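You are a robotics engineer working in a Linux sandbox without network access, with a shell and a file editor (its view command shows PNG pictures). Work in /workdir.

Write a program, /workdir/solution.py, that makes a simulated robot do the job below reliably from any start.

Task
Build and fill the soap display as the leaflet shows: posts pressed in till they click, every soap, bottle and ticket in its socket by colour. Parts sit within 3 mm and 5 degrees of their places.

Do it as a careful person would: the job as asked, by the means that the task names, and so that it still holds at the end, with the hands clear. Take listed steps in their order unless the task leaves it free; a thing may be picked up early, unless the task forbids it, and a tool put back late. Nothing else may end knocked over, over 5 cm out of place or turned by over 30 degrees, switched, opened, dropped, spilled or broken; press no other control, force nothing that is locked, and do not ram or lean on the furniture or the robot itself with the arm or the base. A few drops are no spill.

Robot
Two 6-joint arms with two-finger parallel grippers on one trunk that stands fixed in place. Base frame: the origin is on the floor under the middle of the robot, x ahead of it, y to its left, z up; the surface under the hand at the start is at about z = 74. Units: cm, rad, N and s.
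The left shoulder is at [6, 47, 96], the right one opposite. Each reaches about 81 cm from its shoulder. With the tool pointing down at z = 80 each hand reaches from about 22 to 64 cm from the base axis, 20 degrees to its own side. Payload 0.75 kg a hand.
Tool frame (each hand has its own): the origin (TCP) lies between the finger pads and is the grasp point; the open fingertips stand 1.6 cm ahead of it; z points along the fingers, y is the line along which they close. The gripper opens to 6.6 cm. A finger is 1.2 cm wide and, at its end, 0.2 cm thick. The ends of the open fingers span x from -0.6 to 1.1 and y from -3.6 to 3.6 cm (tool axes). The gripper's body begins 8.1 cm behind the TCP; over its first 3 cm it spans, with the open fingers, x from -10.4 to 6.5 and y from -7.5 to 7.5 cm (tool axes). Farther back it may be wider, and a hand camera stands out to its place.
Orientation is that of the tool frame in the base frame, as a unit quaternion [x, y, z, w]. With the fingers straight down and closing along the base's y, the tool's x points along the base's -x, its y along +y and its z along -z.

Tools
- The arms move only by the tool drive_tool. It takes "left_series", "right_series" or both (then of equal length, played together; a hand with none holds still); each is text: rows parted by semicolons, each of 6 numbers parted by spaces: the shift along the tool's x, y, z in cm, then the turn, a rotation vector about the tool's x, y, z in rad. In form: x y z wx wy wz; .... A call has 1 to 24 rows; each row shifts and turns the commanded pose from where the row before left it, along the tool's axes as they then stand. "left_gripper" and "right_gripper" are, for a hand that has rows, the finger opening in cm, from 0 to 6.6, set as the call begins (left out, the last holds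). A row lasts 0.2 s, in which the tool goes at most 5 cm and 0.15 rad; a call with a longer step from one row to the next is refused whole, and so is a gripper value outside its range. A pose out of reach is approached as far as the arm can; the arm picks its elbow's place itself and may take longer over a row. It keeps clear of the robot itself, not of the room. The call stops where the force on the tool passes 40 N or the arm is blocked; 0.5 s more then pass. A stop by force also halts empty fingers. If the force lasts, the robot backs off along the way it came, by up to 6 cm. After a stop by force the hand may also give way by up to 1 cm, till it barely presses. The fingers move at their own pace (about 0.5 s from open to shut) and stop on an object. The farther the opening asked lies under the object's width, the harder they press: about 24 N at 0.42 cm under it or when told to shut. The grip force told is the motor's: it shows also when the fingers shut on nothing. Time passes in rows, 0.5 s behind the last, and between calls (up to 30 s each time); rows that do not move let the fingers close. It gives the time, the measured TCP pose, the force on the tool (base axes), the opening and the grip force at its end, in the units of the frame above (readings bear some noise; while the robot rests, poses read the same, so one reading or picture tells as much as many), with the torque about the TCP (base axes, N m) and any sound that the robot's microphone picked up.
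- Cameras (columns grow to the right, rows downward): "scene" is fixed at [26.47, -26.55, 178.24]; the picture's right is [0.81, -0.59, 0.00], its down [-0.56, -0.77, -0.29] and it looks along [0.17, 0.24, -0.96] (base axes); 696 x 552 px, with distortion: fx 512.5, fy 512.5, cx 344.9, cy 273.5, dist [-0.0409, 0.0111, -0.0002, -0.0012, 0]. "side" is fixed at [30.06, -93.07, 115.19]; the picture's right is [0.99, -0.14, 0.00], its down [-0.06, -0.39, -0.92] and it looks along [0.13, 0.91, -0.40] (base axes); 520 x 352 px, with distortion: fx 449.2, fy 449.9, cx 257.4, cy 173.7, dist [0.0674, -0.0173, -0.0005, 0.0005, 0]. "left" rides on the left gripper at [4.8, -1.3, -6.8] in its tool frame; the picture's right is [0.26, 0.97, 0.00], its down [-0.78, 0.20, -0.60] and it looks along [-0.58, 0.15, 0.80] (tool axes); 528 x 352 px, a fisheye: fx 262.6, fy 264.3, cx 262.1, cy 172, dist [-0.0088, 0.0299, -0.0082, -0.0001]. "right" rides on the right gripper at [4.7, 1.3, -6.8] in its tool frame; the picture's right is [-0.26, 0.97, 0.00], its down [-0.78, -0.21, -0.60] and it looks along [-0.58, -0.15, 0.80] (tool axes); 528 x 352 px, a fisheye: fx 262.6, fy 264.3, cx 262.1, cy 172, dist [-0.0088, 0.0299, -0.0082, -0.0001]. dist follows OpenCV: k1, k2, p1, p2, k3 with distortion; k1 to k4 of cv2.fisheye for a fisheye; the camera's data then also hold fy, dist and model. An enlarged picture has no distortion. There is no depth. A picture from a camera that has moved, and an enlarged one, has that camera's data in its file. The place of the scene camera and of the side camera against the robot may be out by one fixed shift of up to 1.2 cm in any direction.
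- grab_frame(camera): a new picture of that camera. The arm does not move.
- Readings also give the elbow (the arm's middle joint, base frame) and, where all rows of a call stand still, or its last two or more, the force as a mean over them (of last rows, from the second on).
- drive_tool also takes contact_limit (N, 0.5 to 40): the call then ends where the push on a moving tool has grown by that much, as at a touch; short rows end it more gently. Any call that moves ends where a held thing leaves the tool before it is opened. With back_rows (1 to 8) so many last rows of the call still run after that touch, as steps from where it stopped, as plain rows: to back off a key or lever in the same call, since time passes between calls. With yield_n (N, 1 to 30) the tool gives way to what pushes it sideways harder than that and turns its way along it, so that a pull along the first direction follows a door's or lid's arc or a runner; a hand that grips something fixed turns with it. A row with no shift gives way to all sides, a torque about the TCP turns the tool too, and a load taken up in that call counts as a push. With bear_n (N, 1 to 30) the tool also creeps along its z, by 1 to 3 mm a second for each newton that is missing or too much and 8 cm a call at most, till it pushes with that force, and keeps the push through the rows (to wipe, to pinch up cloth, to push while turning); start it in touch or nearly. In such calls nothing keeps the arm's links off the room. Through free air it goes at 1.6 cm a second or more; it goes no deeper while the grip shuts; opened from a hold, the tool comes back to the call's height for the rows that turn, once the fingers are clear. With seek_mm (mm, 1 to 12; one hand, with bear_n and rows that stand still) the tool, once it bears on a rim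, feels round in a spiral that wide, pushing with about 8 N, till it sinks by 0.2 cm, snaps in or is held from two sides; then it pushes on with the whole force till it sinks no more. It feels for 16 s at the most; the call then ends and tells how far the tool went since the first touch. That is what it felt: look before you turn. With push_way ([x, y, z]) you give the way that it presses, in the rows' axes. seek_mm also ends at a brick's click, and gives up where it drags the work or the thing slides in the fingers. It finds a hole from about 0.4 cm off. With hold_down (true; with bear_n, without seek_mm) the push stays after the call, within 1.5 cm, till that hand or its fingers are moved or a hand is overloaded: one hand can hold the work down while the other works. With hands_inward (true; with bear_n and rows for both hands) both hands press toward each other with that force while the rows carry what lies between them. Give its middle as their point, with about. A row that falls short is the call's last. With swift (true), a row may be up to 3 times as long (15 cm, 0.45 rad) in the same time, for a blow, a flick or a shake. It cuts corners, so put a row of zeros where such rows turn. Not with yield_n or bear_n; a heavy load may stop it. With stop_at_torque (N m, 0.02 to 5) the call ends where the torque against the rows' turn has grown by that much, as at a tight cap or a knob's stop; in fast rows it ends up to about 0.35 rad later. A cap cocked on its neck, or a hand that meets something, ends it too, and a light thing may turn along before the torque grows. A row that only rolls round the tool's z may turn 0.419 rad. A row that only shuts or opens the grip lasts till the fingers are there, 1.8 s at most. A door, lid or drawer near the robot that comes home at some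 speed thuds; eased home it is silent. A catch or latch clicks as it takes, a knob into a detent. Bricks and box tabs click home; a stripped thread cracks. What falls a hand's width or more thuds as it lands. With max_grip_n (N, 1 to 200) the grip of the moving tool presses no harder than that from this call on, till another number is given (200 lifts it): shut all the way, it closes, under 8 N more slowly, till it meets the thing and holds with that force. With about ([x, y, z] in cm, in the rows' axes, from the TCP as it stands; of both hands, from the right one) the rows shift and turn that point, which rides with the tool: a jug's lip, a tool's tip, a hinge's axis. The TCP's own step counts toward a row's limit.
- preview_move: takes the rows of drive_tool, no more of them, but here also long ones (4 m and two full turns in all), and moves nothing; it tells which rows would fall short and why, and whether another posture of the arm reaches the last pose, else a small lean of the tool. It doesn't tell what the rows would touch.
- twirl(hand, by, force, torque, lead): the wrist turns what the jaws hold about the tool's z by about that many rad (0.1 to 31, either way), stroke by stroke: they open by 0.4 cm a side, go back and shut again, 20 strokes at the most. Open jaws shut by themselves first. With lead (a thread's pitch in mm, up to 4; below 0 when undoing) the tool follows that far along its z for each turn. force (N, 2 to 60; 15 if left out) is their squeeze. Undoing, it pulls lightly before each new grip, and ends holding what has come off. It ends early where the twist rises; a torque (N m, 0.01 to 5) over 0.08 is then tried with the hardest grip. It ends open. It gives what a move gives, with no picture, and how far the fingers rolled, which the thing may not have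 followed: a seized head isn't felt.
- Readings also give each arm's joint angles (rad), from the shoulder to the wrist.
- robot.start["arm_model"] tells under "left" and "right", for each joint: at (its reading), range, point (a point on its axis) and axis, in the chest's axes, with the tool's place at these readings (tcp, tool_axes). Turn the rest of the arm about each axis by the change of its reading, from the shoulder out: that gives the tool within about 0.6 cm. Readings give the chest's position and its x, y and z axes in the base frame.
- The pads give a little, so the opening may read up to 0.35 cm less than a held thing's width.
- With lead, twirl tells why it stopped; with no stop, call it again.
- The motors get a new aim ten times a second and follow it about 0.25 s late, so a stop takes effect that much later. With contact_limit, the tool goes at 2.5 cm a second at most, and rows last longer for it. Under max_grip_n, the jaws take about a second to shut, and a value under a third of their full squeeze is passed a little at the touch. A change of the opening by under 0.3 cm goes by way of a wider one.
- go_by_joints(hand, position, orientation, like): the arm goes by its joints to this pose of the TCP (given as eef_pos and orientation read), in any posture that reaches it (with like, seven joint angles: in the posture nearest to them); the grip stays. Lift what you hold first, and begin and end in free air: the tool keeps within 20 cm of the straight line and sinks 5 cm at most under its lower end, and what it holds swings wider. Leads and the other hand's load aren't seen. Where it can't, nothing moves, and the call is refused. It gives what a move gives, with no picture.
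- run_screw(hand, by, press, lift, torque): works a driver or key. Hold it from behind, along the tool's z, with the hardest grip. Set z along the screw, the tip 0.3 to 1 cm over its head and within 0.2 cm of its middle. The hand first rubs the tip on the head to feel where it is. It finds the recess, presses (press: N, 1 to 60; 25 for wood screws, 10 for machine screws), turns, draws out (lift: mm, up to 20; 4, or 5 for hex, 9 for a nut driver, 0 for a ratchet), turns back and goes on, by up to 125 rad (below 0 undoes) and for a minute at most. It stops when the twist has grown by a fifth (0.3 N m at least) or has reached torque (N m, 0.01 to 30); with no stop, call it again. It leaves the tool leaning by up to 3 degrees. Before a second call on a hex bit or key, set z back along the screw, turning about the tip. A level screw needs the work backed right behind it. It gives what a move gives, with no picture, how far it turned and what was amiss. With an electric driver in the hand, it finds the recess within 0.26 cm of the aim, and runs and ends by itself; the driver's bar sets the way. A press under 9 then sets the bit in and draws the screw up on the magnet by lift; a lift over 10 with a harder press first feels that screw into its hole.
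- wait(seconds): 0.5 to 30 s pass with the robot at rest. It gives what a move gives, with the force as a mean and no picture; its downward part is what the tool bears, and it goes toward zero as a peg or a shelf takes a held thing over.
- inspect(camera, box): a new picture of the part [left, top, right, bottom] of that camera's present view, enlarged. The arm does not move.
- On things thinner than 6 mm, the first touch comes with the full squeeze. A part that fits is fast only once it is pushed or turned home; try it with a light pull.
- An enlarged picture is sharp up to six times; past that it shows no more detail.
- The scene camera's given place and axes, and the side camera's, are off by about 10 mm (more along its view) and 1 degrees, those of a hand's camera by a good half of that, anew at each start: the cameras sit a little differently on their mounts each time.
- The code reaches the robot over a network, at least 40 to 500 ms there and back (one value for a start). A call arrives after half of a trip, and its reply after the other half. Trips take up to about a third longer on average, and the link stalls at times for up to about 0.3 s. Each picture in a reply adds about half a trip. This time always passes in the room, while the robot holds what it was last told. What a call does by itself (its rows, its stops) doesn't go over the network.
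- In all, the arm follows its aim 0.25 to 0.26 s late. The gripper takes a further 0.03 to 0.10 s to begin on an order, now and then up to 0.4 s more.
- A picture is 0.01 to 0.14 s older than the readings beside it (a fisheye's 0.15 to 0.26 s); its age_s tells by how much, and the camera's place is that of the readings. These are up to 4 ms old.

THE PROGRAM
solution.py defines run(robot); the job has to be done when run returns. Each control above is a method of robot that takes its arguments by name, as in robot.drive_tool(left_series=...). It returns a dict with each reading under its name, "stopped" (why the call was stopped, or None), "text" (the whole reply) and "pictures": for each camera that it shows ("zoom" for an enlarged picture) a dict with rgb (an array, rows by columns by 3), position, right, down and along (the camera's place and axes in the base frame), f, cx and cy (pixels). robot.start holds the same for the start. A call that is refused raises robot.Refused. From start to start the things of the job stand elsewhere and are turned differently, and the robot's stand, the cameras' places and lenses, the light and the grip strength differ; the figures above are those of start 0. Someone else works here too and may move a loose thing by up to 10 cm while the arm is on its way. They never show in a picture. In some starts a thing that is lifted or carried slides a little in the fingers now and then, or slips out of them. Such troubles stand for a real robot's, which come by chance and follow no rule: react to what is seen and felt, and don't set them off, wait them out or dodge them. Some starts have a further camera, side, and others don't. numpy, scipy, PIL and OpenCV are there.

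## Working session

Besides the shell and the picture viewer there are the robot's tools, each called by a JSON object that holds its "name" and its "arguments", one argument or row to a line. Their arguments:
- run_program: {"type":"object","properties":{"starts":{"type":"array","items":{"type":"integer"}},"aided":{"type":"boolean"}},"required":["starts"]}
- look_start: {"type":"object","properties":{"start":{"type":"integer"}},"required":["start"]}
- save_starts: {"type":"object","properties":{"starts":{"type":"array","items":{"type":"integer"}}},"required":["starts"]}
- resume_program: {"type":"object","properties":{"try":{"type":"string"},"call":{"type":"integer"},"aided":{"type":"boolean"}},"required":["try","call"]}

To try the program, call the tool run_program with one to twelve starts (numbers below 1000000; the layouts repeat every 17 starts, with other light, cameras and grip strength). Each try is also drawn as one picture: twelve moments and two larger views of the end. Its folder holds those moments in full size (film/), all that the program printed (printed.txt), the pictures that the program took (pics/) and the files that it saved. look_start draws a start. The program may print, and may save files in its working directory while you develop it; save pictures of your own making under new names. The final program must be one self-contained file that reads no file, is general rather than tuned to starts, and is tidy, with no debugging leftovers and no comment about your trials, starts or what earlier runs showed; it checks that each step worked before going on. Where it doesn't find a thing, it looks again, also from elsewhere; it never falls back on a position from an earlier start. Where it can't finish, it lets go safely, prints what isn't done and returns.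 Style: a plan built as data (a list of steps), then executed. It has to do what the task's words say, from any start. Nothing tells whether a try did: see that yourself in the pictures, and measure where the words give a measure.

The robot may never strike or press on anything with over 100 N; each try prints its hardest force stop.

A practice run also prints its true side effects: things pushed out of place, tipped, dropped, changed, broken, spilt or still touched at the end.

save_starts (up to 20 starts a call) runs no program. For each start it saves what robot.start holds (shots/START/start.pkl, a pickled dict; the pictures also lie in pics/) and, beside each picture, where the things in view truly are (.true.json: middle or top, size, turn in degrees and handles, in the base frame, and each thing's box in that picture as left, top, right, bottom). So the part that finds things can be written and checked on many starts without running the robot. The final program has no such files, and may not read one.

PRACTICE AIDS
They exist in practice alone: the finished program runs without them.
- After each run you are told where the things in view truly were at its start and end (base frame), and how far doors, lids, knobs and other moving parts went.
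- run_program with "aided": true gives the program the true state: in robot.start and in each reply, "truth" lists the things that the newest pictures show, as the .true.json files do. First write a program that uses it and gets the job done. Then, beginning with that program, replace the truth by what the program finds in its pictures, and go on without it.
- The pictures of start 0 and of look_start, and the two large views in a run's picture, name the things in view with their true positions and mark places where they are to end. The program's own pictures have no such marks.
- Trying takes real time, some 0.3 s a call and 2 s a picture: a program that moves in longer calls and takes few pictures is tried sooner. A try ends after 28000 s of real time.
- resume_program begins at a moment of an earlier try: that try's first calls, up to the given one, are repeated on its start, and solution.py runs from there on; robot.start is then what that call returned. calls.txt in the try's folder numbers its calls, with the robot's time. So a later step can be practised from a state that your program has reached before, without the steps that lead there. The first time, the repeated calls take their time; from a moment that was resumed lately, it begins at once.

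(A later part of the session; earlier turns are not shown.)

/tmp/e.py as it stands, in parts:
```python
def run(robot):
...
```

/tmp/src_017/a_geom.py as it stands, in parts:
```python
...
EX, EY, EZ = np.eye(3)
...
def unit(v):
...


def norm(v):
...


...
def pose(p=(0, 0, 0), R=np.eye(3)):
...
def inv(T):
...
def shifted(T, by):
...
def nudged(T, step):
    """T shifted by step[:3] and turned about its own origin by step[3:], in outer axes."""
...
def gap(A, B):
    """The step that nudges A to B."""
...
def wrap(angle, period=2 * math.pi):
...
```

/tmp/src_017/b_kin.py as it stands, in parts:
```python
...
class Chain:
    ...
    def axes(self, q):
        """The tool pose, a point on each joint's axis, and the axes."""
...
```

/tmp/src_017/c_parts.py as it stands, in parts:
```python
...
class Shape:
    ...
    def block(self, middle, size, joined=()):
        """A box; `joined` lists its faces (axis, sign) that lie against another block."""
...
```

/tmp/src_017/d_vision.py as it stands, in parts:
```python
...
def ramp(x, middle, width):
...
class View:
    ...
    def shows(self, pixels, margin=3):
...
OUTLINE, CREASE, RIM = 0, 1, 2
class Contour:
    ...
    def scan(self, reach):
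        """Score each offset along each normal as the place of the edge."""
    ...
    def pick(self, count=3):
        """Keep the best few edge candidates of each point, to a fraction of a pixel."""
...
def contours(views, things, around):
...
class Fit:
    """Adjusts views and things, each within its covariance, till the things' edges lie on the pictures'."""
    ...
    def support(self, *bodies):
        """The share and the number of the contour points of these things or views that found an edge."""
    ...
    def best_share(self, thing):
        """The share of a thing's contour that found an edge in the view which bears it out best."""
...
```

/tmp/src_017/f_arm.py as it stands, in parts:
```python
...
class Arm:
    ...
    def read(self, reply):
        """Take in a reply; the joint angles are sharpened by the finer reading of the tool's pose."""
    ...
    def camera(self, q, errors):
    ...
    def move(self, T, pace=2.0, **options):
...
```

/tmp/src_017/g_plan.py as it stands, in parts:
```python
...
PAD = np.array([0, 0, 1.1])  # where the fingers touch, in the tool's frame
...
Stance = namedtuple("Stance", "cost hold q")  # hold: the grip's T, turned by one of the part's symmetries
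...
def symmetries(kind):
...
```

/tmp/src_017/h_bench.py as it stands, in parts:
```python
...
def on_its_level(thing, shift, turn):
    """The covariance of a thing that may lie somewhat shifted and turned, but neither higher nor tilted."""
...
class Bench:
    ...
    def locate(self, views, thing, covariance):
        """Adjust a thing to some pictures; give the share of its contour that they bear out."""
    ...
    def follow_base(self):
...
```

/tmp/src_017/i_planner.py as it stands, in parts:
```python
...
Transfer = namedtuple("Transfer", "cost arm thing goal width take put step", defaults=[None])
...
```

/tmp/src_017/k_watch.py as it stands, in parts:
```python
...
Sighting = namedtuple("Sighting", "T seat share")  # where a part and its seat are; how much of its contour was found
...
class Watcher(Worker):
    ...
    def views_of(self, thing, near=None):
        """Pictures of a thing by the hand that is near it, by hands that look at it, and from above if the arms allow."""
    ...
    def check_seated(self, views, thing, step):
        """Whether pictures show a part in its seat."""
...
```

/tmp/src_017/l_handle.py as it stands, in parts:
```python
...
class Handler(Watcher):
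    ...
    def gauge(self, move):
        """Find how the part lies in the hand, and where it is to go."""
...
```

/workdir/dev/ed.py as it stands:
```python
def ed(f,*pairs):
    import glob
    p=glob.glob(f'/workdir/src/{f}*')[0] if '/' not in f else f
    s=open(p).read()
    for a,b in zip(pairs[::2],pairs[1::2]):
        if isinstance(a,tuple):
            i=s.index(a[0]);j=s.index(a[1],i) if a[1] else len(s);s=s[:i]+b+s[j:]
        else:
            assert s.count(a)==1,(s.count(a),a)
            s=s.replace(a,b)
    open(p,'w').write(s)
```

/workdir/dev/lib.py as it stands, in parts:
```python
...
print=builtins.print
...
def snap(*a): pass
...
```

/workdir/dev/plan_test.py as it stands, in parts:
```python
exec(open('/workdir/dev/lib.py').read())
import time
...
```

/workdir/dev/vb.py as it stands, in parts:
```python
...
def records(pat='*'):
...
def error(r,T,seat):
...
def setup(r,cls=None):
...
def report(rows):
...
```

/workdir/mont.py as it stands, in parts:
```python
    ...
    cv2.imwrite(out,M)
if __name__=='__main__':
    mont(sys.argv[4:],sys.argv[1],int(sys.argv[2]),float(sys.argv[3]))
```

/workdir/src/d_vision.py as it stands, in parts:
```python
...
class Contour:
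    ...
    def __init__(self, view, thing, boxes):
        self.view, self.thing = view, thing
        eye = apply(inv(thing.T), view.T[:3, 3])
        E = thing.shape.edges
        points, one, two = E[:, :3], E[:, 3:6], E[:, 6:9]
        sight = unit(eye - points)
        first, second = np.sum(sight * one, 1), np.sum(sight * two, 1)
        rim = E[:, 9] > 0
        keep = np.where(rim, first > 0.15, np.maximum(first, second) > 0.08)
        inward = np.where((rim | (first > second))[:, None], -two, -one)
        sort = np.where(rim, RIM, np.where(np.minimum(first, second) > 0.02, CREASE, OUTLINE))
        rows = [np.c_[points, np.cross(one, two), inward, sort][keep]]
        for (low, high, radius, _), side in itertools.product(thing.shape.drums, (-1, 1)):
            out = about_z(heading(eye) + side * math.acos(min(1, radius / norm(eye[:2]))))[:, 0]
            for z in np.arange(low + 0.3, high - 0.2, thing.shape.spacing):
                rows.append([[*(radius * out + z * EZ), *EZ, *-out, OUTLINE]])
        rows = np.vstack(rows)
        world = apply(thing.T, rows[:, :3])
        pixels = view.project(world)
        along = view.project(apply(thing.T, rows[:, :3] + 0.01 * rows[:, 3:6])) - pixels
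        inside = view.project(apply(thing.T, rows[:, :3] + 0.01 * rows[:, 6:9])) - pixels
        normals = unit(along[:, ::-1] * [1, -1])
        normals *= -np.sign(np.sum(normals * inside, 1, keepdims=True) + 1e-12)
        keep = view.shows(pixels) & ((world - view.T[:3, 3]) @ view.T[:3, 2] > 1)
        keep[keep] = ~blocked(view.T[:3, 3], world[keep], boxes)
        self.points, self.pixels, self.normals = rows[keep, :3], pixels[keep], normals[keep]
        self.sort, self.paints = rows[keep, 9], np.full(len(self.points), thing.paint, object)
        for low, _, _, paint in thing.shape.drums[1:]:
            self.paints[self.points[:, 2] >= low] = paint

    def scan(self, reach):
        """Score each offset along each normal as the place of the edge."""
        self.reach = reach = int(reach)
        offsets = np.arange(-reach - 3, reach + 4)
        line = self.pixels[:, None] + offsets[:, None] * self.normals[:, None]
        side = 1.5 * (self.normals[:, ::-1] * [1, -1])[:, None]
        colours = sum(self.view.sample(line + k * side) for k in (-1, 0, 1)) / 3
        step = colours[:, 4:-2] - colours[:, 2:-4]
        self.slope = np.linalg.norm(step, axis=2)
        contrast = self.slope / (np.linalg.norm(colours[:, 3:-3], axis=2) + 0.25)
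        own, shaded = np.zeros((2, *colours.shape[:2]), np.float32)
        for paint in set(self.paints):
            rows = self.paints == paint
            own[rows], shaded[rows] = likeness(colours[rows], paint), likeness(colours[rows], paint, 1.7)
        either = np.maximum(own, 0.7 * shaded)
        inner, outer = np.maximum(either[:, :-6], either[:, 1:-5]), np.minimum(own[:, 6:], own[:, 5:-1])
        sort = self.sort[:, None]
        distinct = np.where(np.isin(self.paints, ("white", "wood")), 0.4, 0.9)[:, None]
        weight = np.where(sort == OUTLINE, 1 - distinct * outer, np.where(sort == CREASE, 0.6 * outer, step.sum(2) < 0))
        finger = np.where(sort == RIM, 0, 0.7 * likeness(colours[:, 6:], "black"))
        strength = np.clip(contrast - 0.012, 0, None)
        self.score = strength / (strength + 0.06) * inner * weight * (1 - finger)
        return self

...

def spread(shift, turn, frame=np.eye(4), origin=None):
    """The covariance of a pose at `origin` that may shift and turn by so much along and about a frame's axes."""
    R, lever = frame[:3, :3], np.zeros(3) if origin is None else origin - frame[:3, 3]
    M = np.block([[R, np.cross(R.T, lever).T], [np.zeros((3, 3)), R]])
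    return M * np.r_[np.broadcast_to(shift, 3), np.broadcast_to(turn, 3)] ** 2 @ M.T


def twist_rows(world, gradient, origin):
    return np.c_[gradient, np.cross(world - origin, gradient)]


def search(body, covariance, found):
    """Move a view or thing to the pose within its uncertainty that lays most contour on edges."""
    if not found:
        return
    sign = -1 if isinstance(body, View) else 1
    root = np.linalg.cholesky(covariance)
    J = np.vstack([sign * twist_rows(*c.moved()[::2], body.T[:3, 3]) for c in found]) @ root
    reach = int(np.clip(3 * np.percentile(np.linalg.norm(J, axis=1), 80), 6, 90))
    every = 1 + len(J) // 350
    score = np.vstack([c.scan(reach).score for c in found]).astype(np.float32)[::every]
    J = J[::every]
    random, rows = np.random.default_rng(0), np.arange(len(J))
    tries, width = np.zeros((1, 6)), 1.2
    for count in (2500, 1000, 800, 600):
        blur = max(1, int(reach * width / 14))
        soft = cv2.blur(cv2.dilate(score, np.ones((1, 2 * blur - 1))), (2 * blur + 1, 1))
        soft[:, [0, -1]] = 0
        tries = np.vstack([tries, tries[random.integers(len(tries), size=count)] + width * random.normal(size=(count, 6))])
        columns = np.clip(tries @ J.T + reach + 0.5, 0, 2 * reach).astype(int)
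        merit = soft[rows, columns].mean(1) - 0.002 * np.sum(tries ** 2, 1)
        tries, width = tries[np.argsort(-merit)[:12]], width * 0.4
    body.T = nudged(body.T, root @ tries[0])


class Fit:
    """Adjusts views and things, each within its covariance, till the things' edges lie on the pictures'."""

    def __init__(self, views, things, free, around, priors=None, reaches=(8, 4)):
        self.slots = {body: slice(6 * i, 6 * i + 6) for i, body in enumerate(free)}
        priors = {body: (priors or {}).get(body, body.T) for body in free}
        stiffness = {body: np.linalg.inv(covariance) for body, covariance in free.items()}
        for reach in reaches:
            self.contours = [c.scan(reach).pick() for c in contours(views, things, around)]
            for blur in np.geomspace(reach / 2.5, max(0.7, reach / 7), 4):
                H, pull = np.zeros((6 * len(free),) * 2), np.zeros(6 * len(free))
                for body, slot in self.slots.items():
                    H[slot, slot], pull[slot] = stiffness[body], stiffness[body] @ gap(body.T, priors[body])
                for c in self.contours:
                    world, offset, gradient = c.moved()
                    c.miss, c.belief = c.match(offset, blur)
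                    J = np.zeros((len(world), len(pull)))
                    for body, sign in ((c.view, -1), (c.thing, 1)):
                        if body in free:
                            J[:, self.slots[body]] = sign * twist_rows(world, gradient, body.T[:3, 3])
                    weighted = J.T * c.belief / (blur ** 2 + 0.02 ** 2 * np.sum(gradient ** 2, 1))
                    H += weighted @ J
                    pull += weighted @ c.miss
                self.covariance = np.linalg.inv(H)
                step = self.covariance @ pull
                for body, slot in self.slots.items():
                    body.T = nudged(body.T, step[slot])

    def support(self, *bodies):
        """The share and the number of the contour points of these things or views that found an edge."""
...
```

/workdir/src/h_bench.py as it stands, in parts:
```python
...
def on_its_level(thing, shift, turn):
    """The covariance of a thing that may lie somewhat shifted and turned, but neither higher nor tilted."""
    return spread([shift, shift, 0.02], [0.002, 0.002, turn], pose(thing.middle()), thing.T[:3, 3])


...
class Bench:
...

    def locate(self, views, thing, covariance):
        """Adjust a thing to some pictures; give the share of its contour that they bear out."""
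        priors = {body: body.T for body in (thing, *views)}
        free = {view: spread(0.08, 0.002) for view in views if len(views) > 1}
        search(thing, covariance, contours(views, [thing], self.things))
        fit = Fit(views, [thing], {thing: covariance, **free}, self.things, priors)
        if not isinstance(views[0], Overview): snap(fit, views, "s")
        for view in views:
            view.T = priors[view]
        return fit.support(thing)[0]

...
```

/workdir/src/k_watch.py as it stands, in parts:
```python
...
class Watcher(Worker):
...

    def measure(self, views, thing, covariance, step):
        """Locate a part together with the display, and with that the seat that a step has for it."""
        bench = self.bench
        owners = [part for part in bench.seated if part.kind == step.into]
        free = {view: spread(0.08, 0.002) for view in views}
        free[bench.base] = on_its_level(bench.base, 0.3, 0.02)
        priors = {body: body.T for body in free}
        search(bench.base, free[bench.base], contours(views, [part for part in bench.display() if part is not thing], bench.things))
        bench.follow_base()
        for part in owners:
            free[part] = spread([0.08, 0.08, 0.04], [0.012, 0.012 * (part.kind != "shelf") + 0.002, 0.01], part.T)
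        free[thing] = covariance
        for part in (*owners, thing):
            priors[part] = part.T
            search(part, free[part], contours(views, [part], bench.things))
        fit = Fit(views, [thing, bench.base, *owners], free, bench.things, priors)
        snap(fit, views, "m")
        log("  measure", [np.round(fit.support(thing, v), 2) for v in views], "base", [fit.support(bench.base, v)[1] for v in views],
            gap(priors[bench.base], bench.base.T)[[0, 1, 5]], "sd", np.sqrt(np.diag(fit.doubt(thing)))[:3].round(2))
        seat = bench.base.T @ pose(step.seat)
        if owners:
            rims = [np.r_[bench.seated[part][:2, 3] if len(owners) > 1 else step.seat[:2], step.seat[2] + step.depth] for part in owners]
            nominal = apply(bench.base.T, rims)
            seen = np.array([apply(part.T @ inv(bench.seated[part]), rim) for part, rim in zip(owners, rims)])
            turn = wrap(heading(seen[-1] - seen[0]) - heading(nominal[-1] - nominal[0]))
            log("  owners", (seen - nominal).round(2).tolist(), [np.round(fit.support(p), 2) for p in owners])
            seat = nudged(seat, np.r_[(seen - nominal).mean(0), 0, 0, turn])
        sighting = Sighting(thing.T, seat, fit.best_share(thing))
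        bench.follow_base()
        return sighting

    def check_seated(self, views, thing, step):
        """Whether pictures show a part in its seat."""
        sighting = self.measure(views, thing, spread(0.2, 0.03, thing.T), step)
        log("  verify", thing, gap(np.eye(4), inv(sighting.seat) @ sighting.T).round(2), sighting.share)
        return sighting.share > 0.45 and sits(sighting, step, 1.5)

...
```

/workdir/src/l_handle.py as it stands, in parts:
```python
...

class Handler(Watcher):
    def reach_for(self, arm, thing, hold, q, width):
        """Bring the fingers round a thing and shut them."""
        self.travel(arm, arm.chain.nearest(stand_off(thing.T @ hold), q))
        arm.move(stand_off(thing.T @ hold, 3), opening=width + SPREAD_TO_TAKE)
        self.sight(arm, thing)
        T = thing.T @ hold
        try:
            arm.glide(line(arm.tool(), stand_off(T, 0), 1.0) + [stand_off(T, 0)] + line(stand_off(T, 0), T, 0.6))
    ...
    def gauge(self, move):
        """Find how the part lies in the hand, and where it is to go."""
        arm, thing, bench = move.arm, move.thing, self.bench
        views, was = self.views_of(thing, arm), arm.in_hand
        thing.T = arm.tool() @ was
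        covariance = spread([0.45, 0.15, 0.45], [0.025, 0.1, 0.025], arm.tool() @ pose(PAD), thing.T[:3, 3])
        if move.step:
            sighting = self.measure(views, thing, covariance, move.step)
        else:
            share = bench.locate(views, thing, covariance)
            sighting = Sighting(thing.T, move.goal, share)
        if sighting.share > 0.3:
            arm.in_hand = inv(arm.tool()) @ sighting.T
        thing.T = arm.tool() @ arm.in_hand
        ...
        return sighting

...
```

View /workdir/v/a.png

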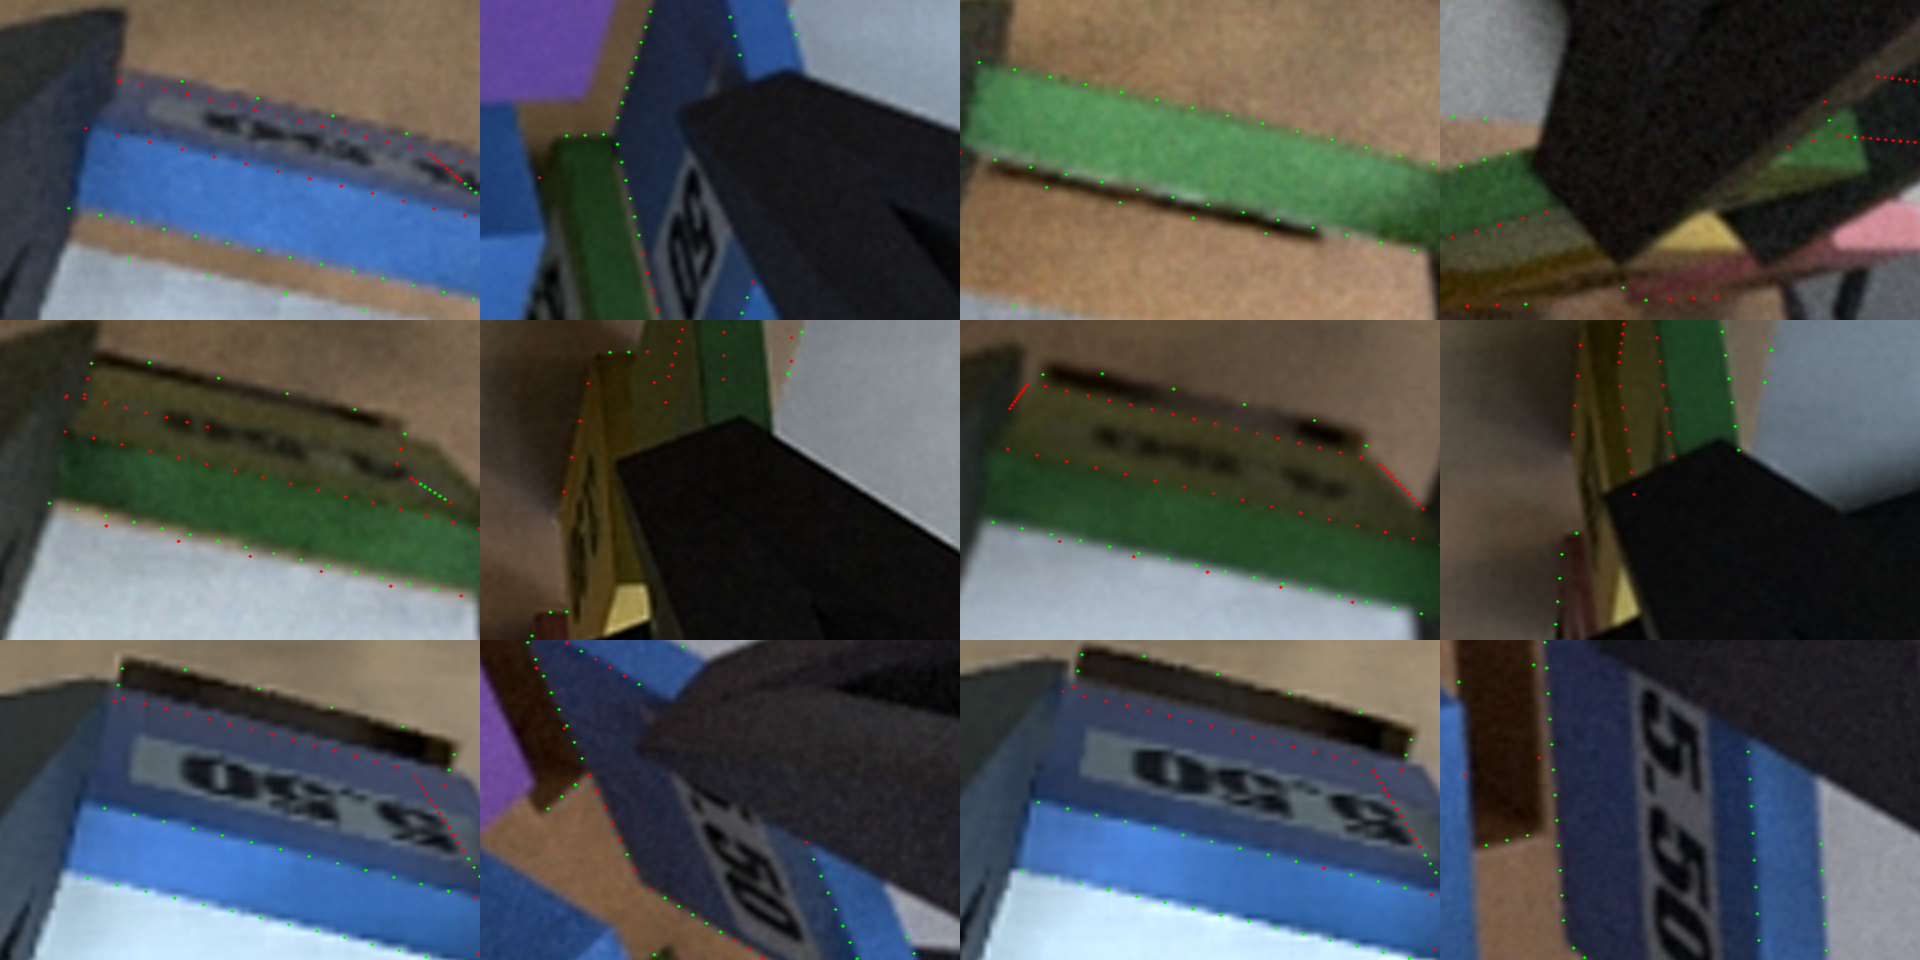

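```bash
cd /workdir && cat > /tmp/p.py <<'EOF'
exec(open('dev/ed.py').read())
ed('d_',
'''        rows = [np.c_[points, np.cross(one, two), inward, sort][keep]]''',
'''        facing = np.where(sort == CREASE, np.minimum(first, second), np.maximum(first, second))
        rows = [np.c_[points, np.cross(one, two), inward, sort, facing][keep]]''',
'''*-out, OUTLINE]])''','''*-out, OUTLINE, 1]])''',
'''        keep = view.shows(pixels) & ((world - view.T[:3, 3]) @ view.T[:3, 2] > 1)
''','''        shortened = np.linalg.norm(np.cross(rows[:, 3:6], unit(eye - rows[:, :3])), axis=1)
        keep = np.diff(np.rint(np.cumsum(shortened)), prepend=0) > 0
        keep &= view.shows(pixels) & ((world - view.T[:3, 3]) @ view.T[:3, 2] > 1)
''',
'''        for low, _, _, paint in thing.shape.drums[1:]:''',
'''        self.sheen = PAR["floor"] + PAR["sheen"] * ramp(rows[keep, 10:], 0.45, -0.3)  # a face seen aslant mirrors other colours
        for low, _, _, paint in thing.shape.drums[1:]:''',
'''        either = np.maximum(own, 0.7 * shaded)''','''        either = np.maximum(np.maximum(own, 0.7 * shaded), self.sheen)''',
'''np.where(sort == CREASE, 0.6 * outer,''','''np.where(sort == CREASE, 0.6 * np.minimum(either[:, 6:], either[:, 5:-1]),''',
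'''def search(body, covariance, found):''','''def search(body, covariance, found, caution=0.002):''',
'''- 0.002 * np.sum(tries ** 2, 1)''','''- caution * (1 + 40 / len(J)) * np.sum(tries ** 2, 1)''',
('''    """Adjusts views and things''','''                for c in self.contours:
                    world'''),
'''    """Adjusts views and things, each within its covariance, till the things' edges lie on the pictures'.

    A body with a carrier is held to its prior pose relative to that carrier.
    """

    def __init__(self, views, things, free, around, priors=None, carriers=None, reaches=(8, 4)):
        self.slots = {body: slice(6 * i, 6 * i + 6) for i, body in enumerate(free)}
        priors, carriers = {body: (priors or {}).get(body, body.T) for body in free}, carriers or {}
        stiffness = {body: np.linalg.inv(covariance) for body, covariance in free.items()}
        for reach in reaches:
            self.contours = [c.scan(reach).pick() for c in contours(views, things, around)]
            for blur in np.geomspace(reach / 2.5, max(0.7, reach / 7), 4):
                H, pull = np.zeros((6 * len(free),) * 2), np.zeros(6 * len(free))
                for body, slot in self.slots.items():
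                    J, prior, carrier = np.eye(len(pull))[slot], priors[body], carriers.get(body)
                    if carrier:
                        prior = carrier.T @ inv(priors[carrier]) @ prior
                        J[:, self.slots[carrier]] = -leverage(body.T[:3, 3] - carrier.T[:3, 3])
                    H += J.T @ stiffness[body] @ J
                    pull += J.T @ stiffness[body] @ gap(body.T, prior)
''',
('''def spread(''','''def twist_rows'''),
'''def leverage(lever):
    """The matrix that turns a small step of a body into that of a point of it."""
    return np.block([[np.eye(3), np.cross(np.eye(3), lever).T], [np.zeros((3, 3)), np.eye(3)]])


def spread(shift, turn, frame=np.eye(4), origin=None):
    """The covariance of a pose at `origin` that may shift and turn by so much along and about a frame's axes."""
    M = leverage(np.zeros(3) if origin is None else origin - frame[:3, 3]) @ np.kron(np.eye(2), frame[:3, :3])
    return M * np.r_[np.broadcast_to(shift, 3), np.broadcast_to(turn, 3)] ** 2 @ M.T


''')
ed('h_',
'''    return spread([shift, shift, 0.02], [0.002, 0.002, turn], pose''','''    turn = 0.002 if thing.shape.drums and abs(thing.T[2, 2]) > 0.9 else turn
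    return spread([shift, shift, 0.02], [0.002, 0.002, turn], pose''',
'''    def locate(self, views, thing, covariance):''','''    def locate(self, views, thing, covariance, caution=0.002):''',
'''contours(views, [thing], self.things))
        fit''','''contours(views, [thing], self.things), caution)
        fit''')
ed('k_',
('''    def measure(''','''        snap(fit, views, "m")'''),
'''    def likeliest(self, views, thing, guesses):
        """Move a thing to the first of some guesses (pose, covariance) unless a later one fits clearly better."""
        fits = []
        for thing.T, covariance in guesses:
            share = self.bench.locate(views, thing, covariance, PAR["caution"])
            fits.append((share - PAR["lead"] * bool(fits), thing.T))
        best = int(np.argmax([merit for merit, _ in fits]))
        thing.T = fits[best][1]
        return best

    def measure(self, views, thing, guesses, step):
        """Locate a part, and the seat that a step has for it, as seen from the first view's camera."""
        bench, eye = self.bench, views[0]
        display = [part for part in bench.display() if part is not thing]
        owners = [part for part in bench.seated if part.kind == step.into]
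        free = {view: spread(PAR["vs"], PAR["vt"]) for view in views}
        free.update({part: spread([0.07, 0.07, 0.02], 0.04 / part.shape.blocks[0][1].max(), part.T) for part in display})
        free[bench.base] = on_its_level(bench.base, 0.3, 0.02)
        priors, carriers = {body: body.T for body in free}, {thing: eye, **dict.fromkeys(display[1:], bench.base)}
        search(bench.base, free[bench.base], contours(views, display, bench.things))
        bench.follow_base()
        for view in views:
            search(view, free[view], contours([view], display, bench.things), PAR["vcaution"])
        best = self.likeliest(views, thing, [(eye.T @ inv(priors[eye]) @ T, covariance) for T, covariance in guesses])
        priors[thing], free[thing] = guesses[best]
        fit = Fit(views, [thing, *display], free, bench.things, priors, carriers)
''',
'''"base", [fit.support(bench.base, v)[1] for v in views],''','''"guess", best, "ties", [fit.support(v)[1] - fit.support(thing, v)[1] for v in views],''',
'''        sighting = Sighting(thing.T, seat, fit.best_share(thing))
        bench.follow_base()
''','''        back = priors[eye] @ inv(eye.T)
        sighting = Sighting(back @ thing.T, back @ seat, fit.best_share(thing))
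        bench.follow_base()
        for view in views:
            view.T = priors[view]
''',
'''self.measure(views, thing, spread(0.2, 0.03, thing.T), step)''','''self.measure(views, thing, [(thing.T, spread(0.15, 0.02, thing.T)), (thing.T, spread(0.7, 0.1, thing.T))], step)''')
ed('l_',
'''class Handler(Watcher):''','''def pinched(in_hand, hold):
    """A part's pose in the hand, centred between the fingers and flat against them as in a hold."""
    slip = gap(np.eye(4), pose(-PAD) @ in_hand @ hold @ pose(PAD)) * (1, 0, 1, 0, 1, 0)
    return nudged(pose(PAD), slip) @ pose(-PAD) @ inv(hold)


class Handler(Watcher):''',
('''        arm, thing, bench = move.arm, move.thing, self.bench
        views, was''','''        if sighting.share > 0.3:
            arm.in_hand'''),
'''        arm, thing = move.arm, move.thing
        views, was = self.views_of(thing, arm), arm.in_hand
        thing.T, pad = arm.tool() @ pinched(was, move.put.hold), arm.tool() @ pose(PAD)
        guesses = [(shifted(thing.T, -drop * EZ), spread([shift, PAR["y"], shift], [0.015, turn, 0.015], pad, thing.T[:3, 3]))
                   for drop, shift, turn in PAR["guesses"]]
        if move.step:
            sighting = self.measure(views, thing, guesses, move.step)
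        else:
            covariance = guesses[self.likeliest(views, thing, guesses)][1]
            share = self.bench.locate(views, thing, covariance)
            sighting = Sighting(thing.T, move.goal, share)
''')
EOF
python3 /tmp/p.py; cat > src/c_zpar.py <<'EOF'
PAR = dict(floor=0.0, sheen=0.6, caution=0.008, lead=0.06, vs=0.15, vt=0.003, vcaution=0.008, y=0.05, guesses=((0, 0.15, 0.03), (0.7, 0.8, 0.12)))
EOF
cat > dev/vrun.py <<'EOF'
# python3 dev/vrun.py 'dict(...)' kinds [maxk] : rerun gauges on the benchmark
import os;os.environ['OMP_NUM_THREADS']=os.environ['OPENBLAS_NUM_THREADS']='1'
exec(open('/workdir/dev/lib.py').read());exec(open('/workdir/dev/vb.py').read())
from multiprocessing import Pool
def log(*a): pass
class FA:
    def tool(s): return s.T
def regauge(r,arm):
    w,views,thing,step=setup(r);g=r['grasp'];a=[a for a in r['arms'] if a[1]][0]
    if getattr(arm,'g',None)!=g[0]: arm.g=g[0];arm.k=0;arm.hold=min(symmetries(thing.kind)@g[3],key=lambda h:norm(gap(inv(h),a[2])[3:]));arm.in_hand=pinched(inv(g[1])@g[2]@g[3]@inv(arm.hold),arm.hold)
    arm.T=a[0];arm.opening=a[3];w.views_of=lambda *a:views
    return w.gauge(Transfer(0,arm,thing,None,0,None,Stance(0,arm.hold,None),step))
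def one(run):
    rows=[];arm=FA();arm.k=0
    for r in records(run):
        kind=r['things'][r['thing']][0]
        if r['fn']!='measure' or not(KINDS=='all' or kind in KINDS): continue
        if r['caller']=='gauge':
            arm.k+=1
            if getattr(arm,'g',None)==r['grasp'][0] and arm.k>=MAXK: continue
            s=regauge(r,arm)
        elif 'check' in sys.argv:
            w,views,thing,step=setup(r);m=w.measure;box_=[]
            w.measure=lambda *a:box_.append(m(*a)) or box_[0];w.check_seated(views,thing,step);s=box_[0]
        else: continue
        e=error(r,s.T,s.seat);e0=error(r,*r['result'][:2])
        if e is not None: e[3]=wrap(e[3],math.pi);e0[3]=wrap(e0[3],math.pi)
        rows.append((kind+' '+r['caller'][:5],e,s.share,run[-3:],r['n'],e0,r['result'][2]))
    return rows
if __name__=='__main__':
    globals().get('PAR',{}).update(eval(sys.argv[1]));KINDS=sys.argv[2];MAXK=int(sys.argv[3]);t0=time.time()
    with Pool(2) as p: rows=sum(p.map(one,[os.path.basename(f)[:-4] for f in sorted(glob.glob('/workdir/bench/*.pkl')) if '184' not in f],1),[])
    if 'old' in sys.argv: report([(k,e0,s0) for k,e,s,_,_,e0,s0 in rows]);print()
    print(sys.argv[1],'%.0f s'%(time.time()-t0));report(rows)
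    if '-v' in sys.argv:
        for k,e,s,run,n,*_ in rows:
            if e is not None and (np.abs(e[:4])>[.2,.2,.25,.05]).any(): print(run,n,k,e.round(2),round(s,2))
EOF
timeout 570 python3 dev/vrun.py 'dict()' ticket,bottle,header 3 old -v | sed -E 's/ +/ /g; s/0\./\./g'
```

```text
bottle gauge n= 25 med [.04 .06 .06 .01 . ] p90 [.16 .11 1.02 .02 . ] bad 3 share [.5 .68]
header gauge n= 41 med [.11 .09 .08 .01 .02] p90 [.22 .4 .18 .04 .05] bad 15 share [.66 .76]
ticket gauge n=152 med [.08 .06 .11 .01 .01] p90 [.41 .17 .35 .03 .01] bad 54 share [.4 .8]

dict() 77 s
bottle gauge n= 25 med [.05 .07 .06 .01 . ] p90 [.12 .11 .12 .01 . ] bad 0 share [.64 .77]
header gauge n= 41 med [.07 .06 .07 .01 .01] p90 [.13 .13 .11 .02 .02] bad 3 share [.78 .91]
ticket gauge n=152 med [.04 .04 .06 .01 . ] p90 [.1 .09 .13 .02 .01] bad 5 share [.73 .87]
171 1932 ticket gauge [ .03 .09 -.31 .02 . ] .8
172 406 header gauge [ .12 .23 -.05 . .02] .93
173 811 header gauge [ .2 .17 -.03 -.01 .02] .78
173 1089 header gauge [-.18 .04 1.47 -.35 .05] .36
175 760 ticket gauge [-.22 -.01 .04 -.01 -.01] .89
175 893 ticket gauge [-.21 -.04 -.04 -.01 .01] .89
178 1131 ticket gauge [ .02 .05 -.44 .05 .01] .76
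178 1187 ticket gauge [-.09 -.01 -.39 -. . ] .71
```

```bash
cd /workdir && ls src dev && wc -l src/*.py && cat build.sh
```

```text
dev:
cal0.pkl
cal16.pkl
cal7.pkl
calib1.py
calib2.py
crop
ed.py
exp1.py
exp_head.py
fric.py
full.py
lg
lib.py
lr
meas.py
pl.py
plan_test.py
pt
rec.py
replay017.py
sm
st
tr
vb.py
vrun.py

src:
a_geom.py
b_kin.py
c_parts.py
c_zpar.py
d_vision.py
e_survey.py
f_arm.py
g_plan.py
h_bench.py
i_planner.py
j_work.py
k_watch.py
l_handle.py
m_job.py
   144 src/a_geom.py
   113 src/b_kin.py
   123 src/c_parts.py
     1 src/c_zpar.py
   289 src/d_vision.py
   106 src/e_survey.py
   160 src/f_arm.py
   162 src/g_plan.py
   189 src/h_bench.py
   305 src/i_planner.py
    94 src/j_work.py
   189 src/k_watch.py
   189 src/l_handle.py
   109 src/m_job.py
  2173 total
#!/bin/bash
cd /workdir; cat src/*.py dev/rec.py ${1:-/tmp/e.py} > solution.py; python3 -c "import ast;ast.parse(open('solution.py').read())"
```

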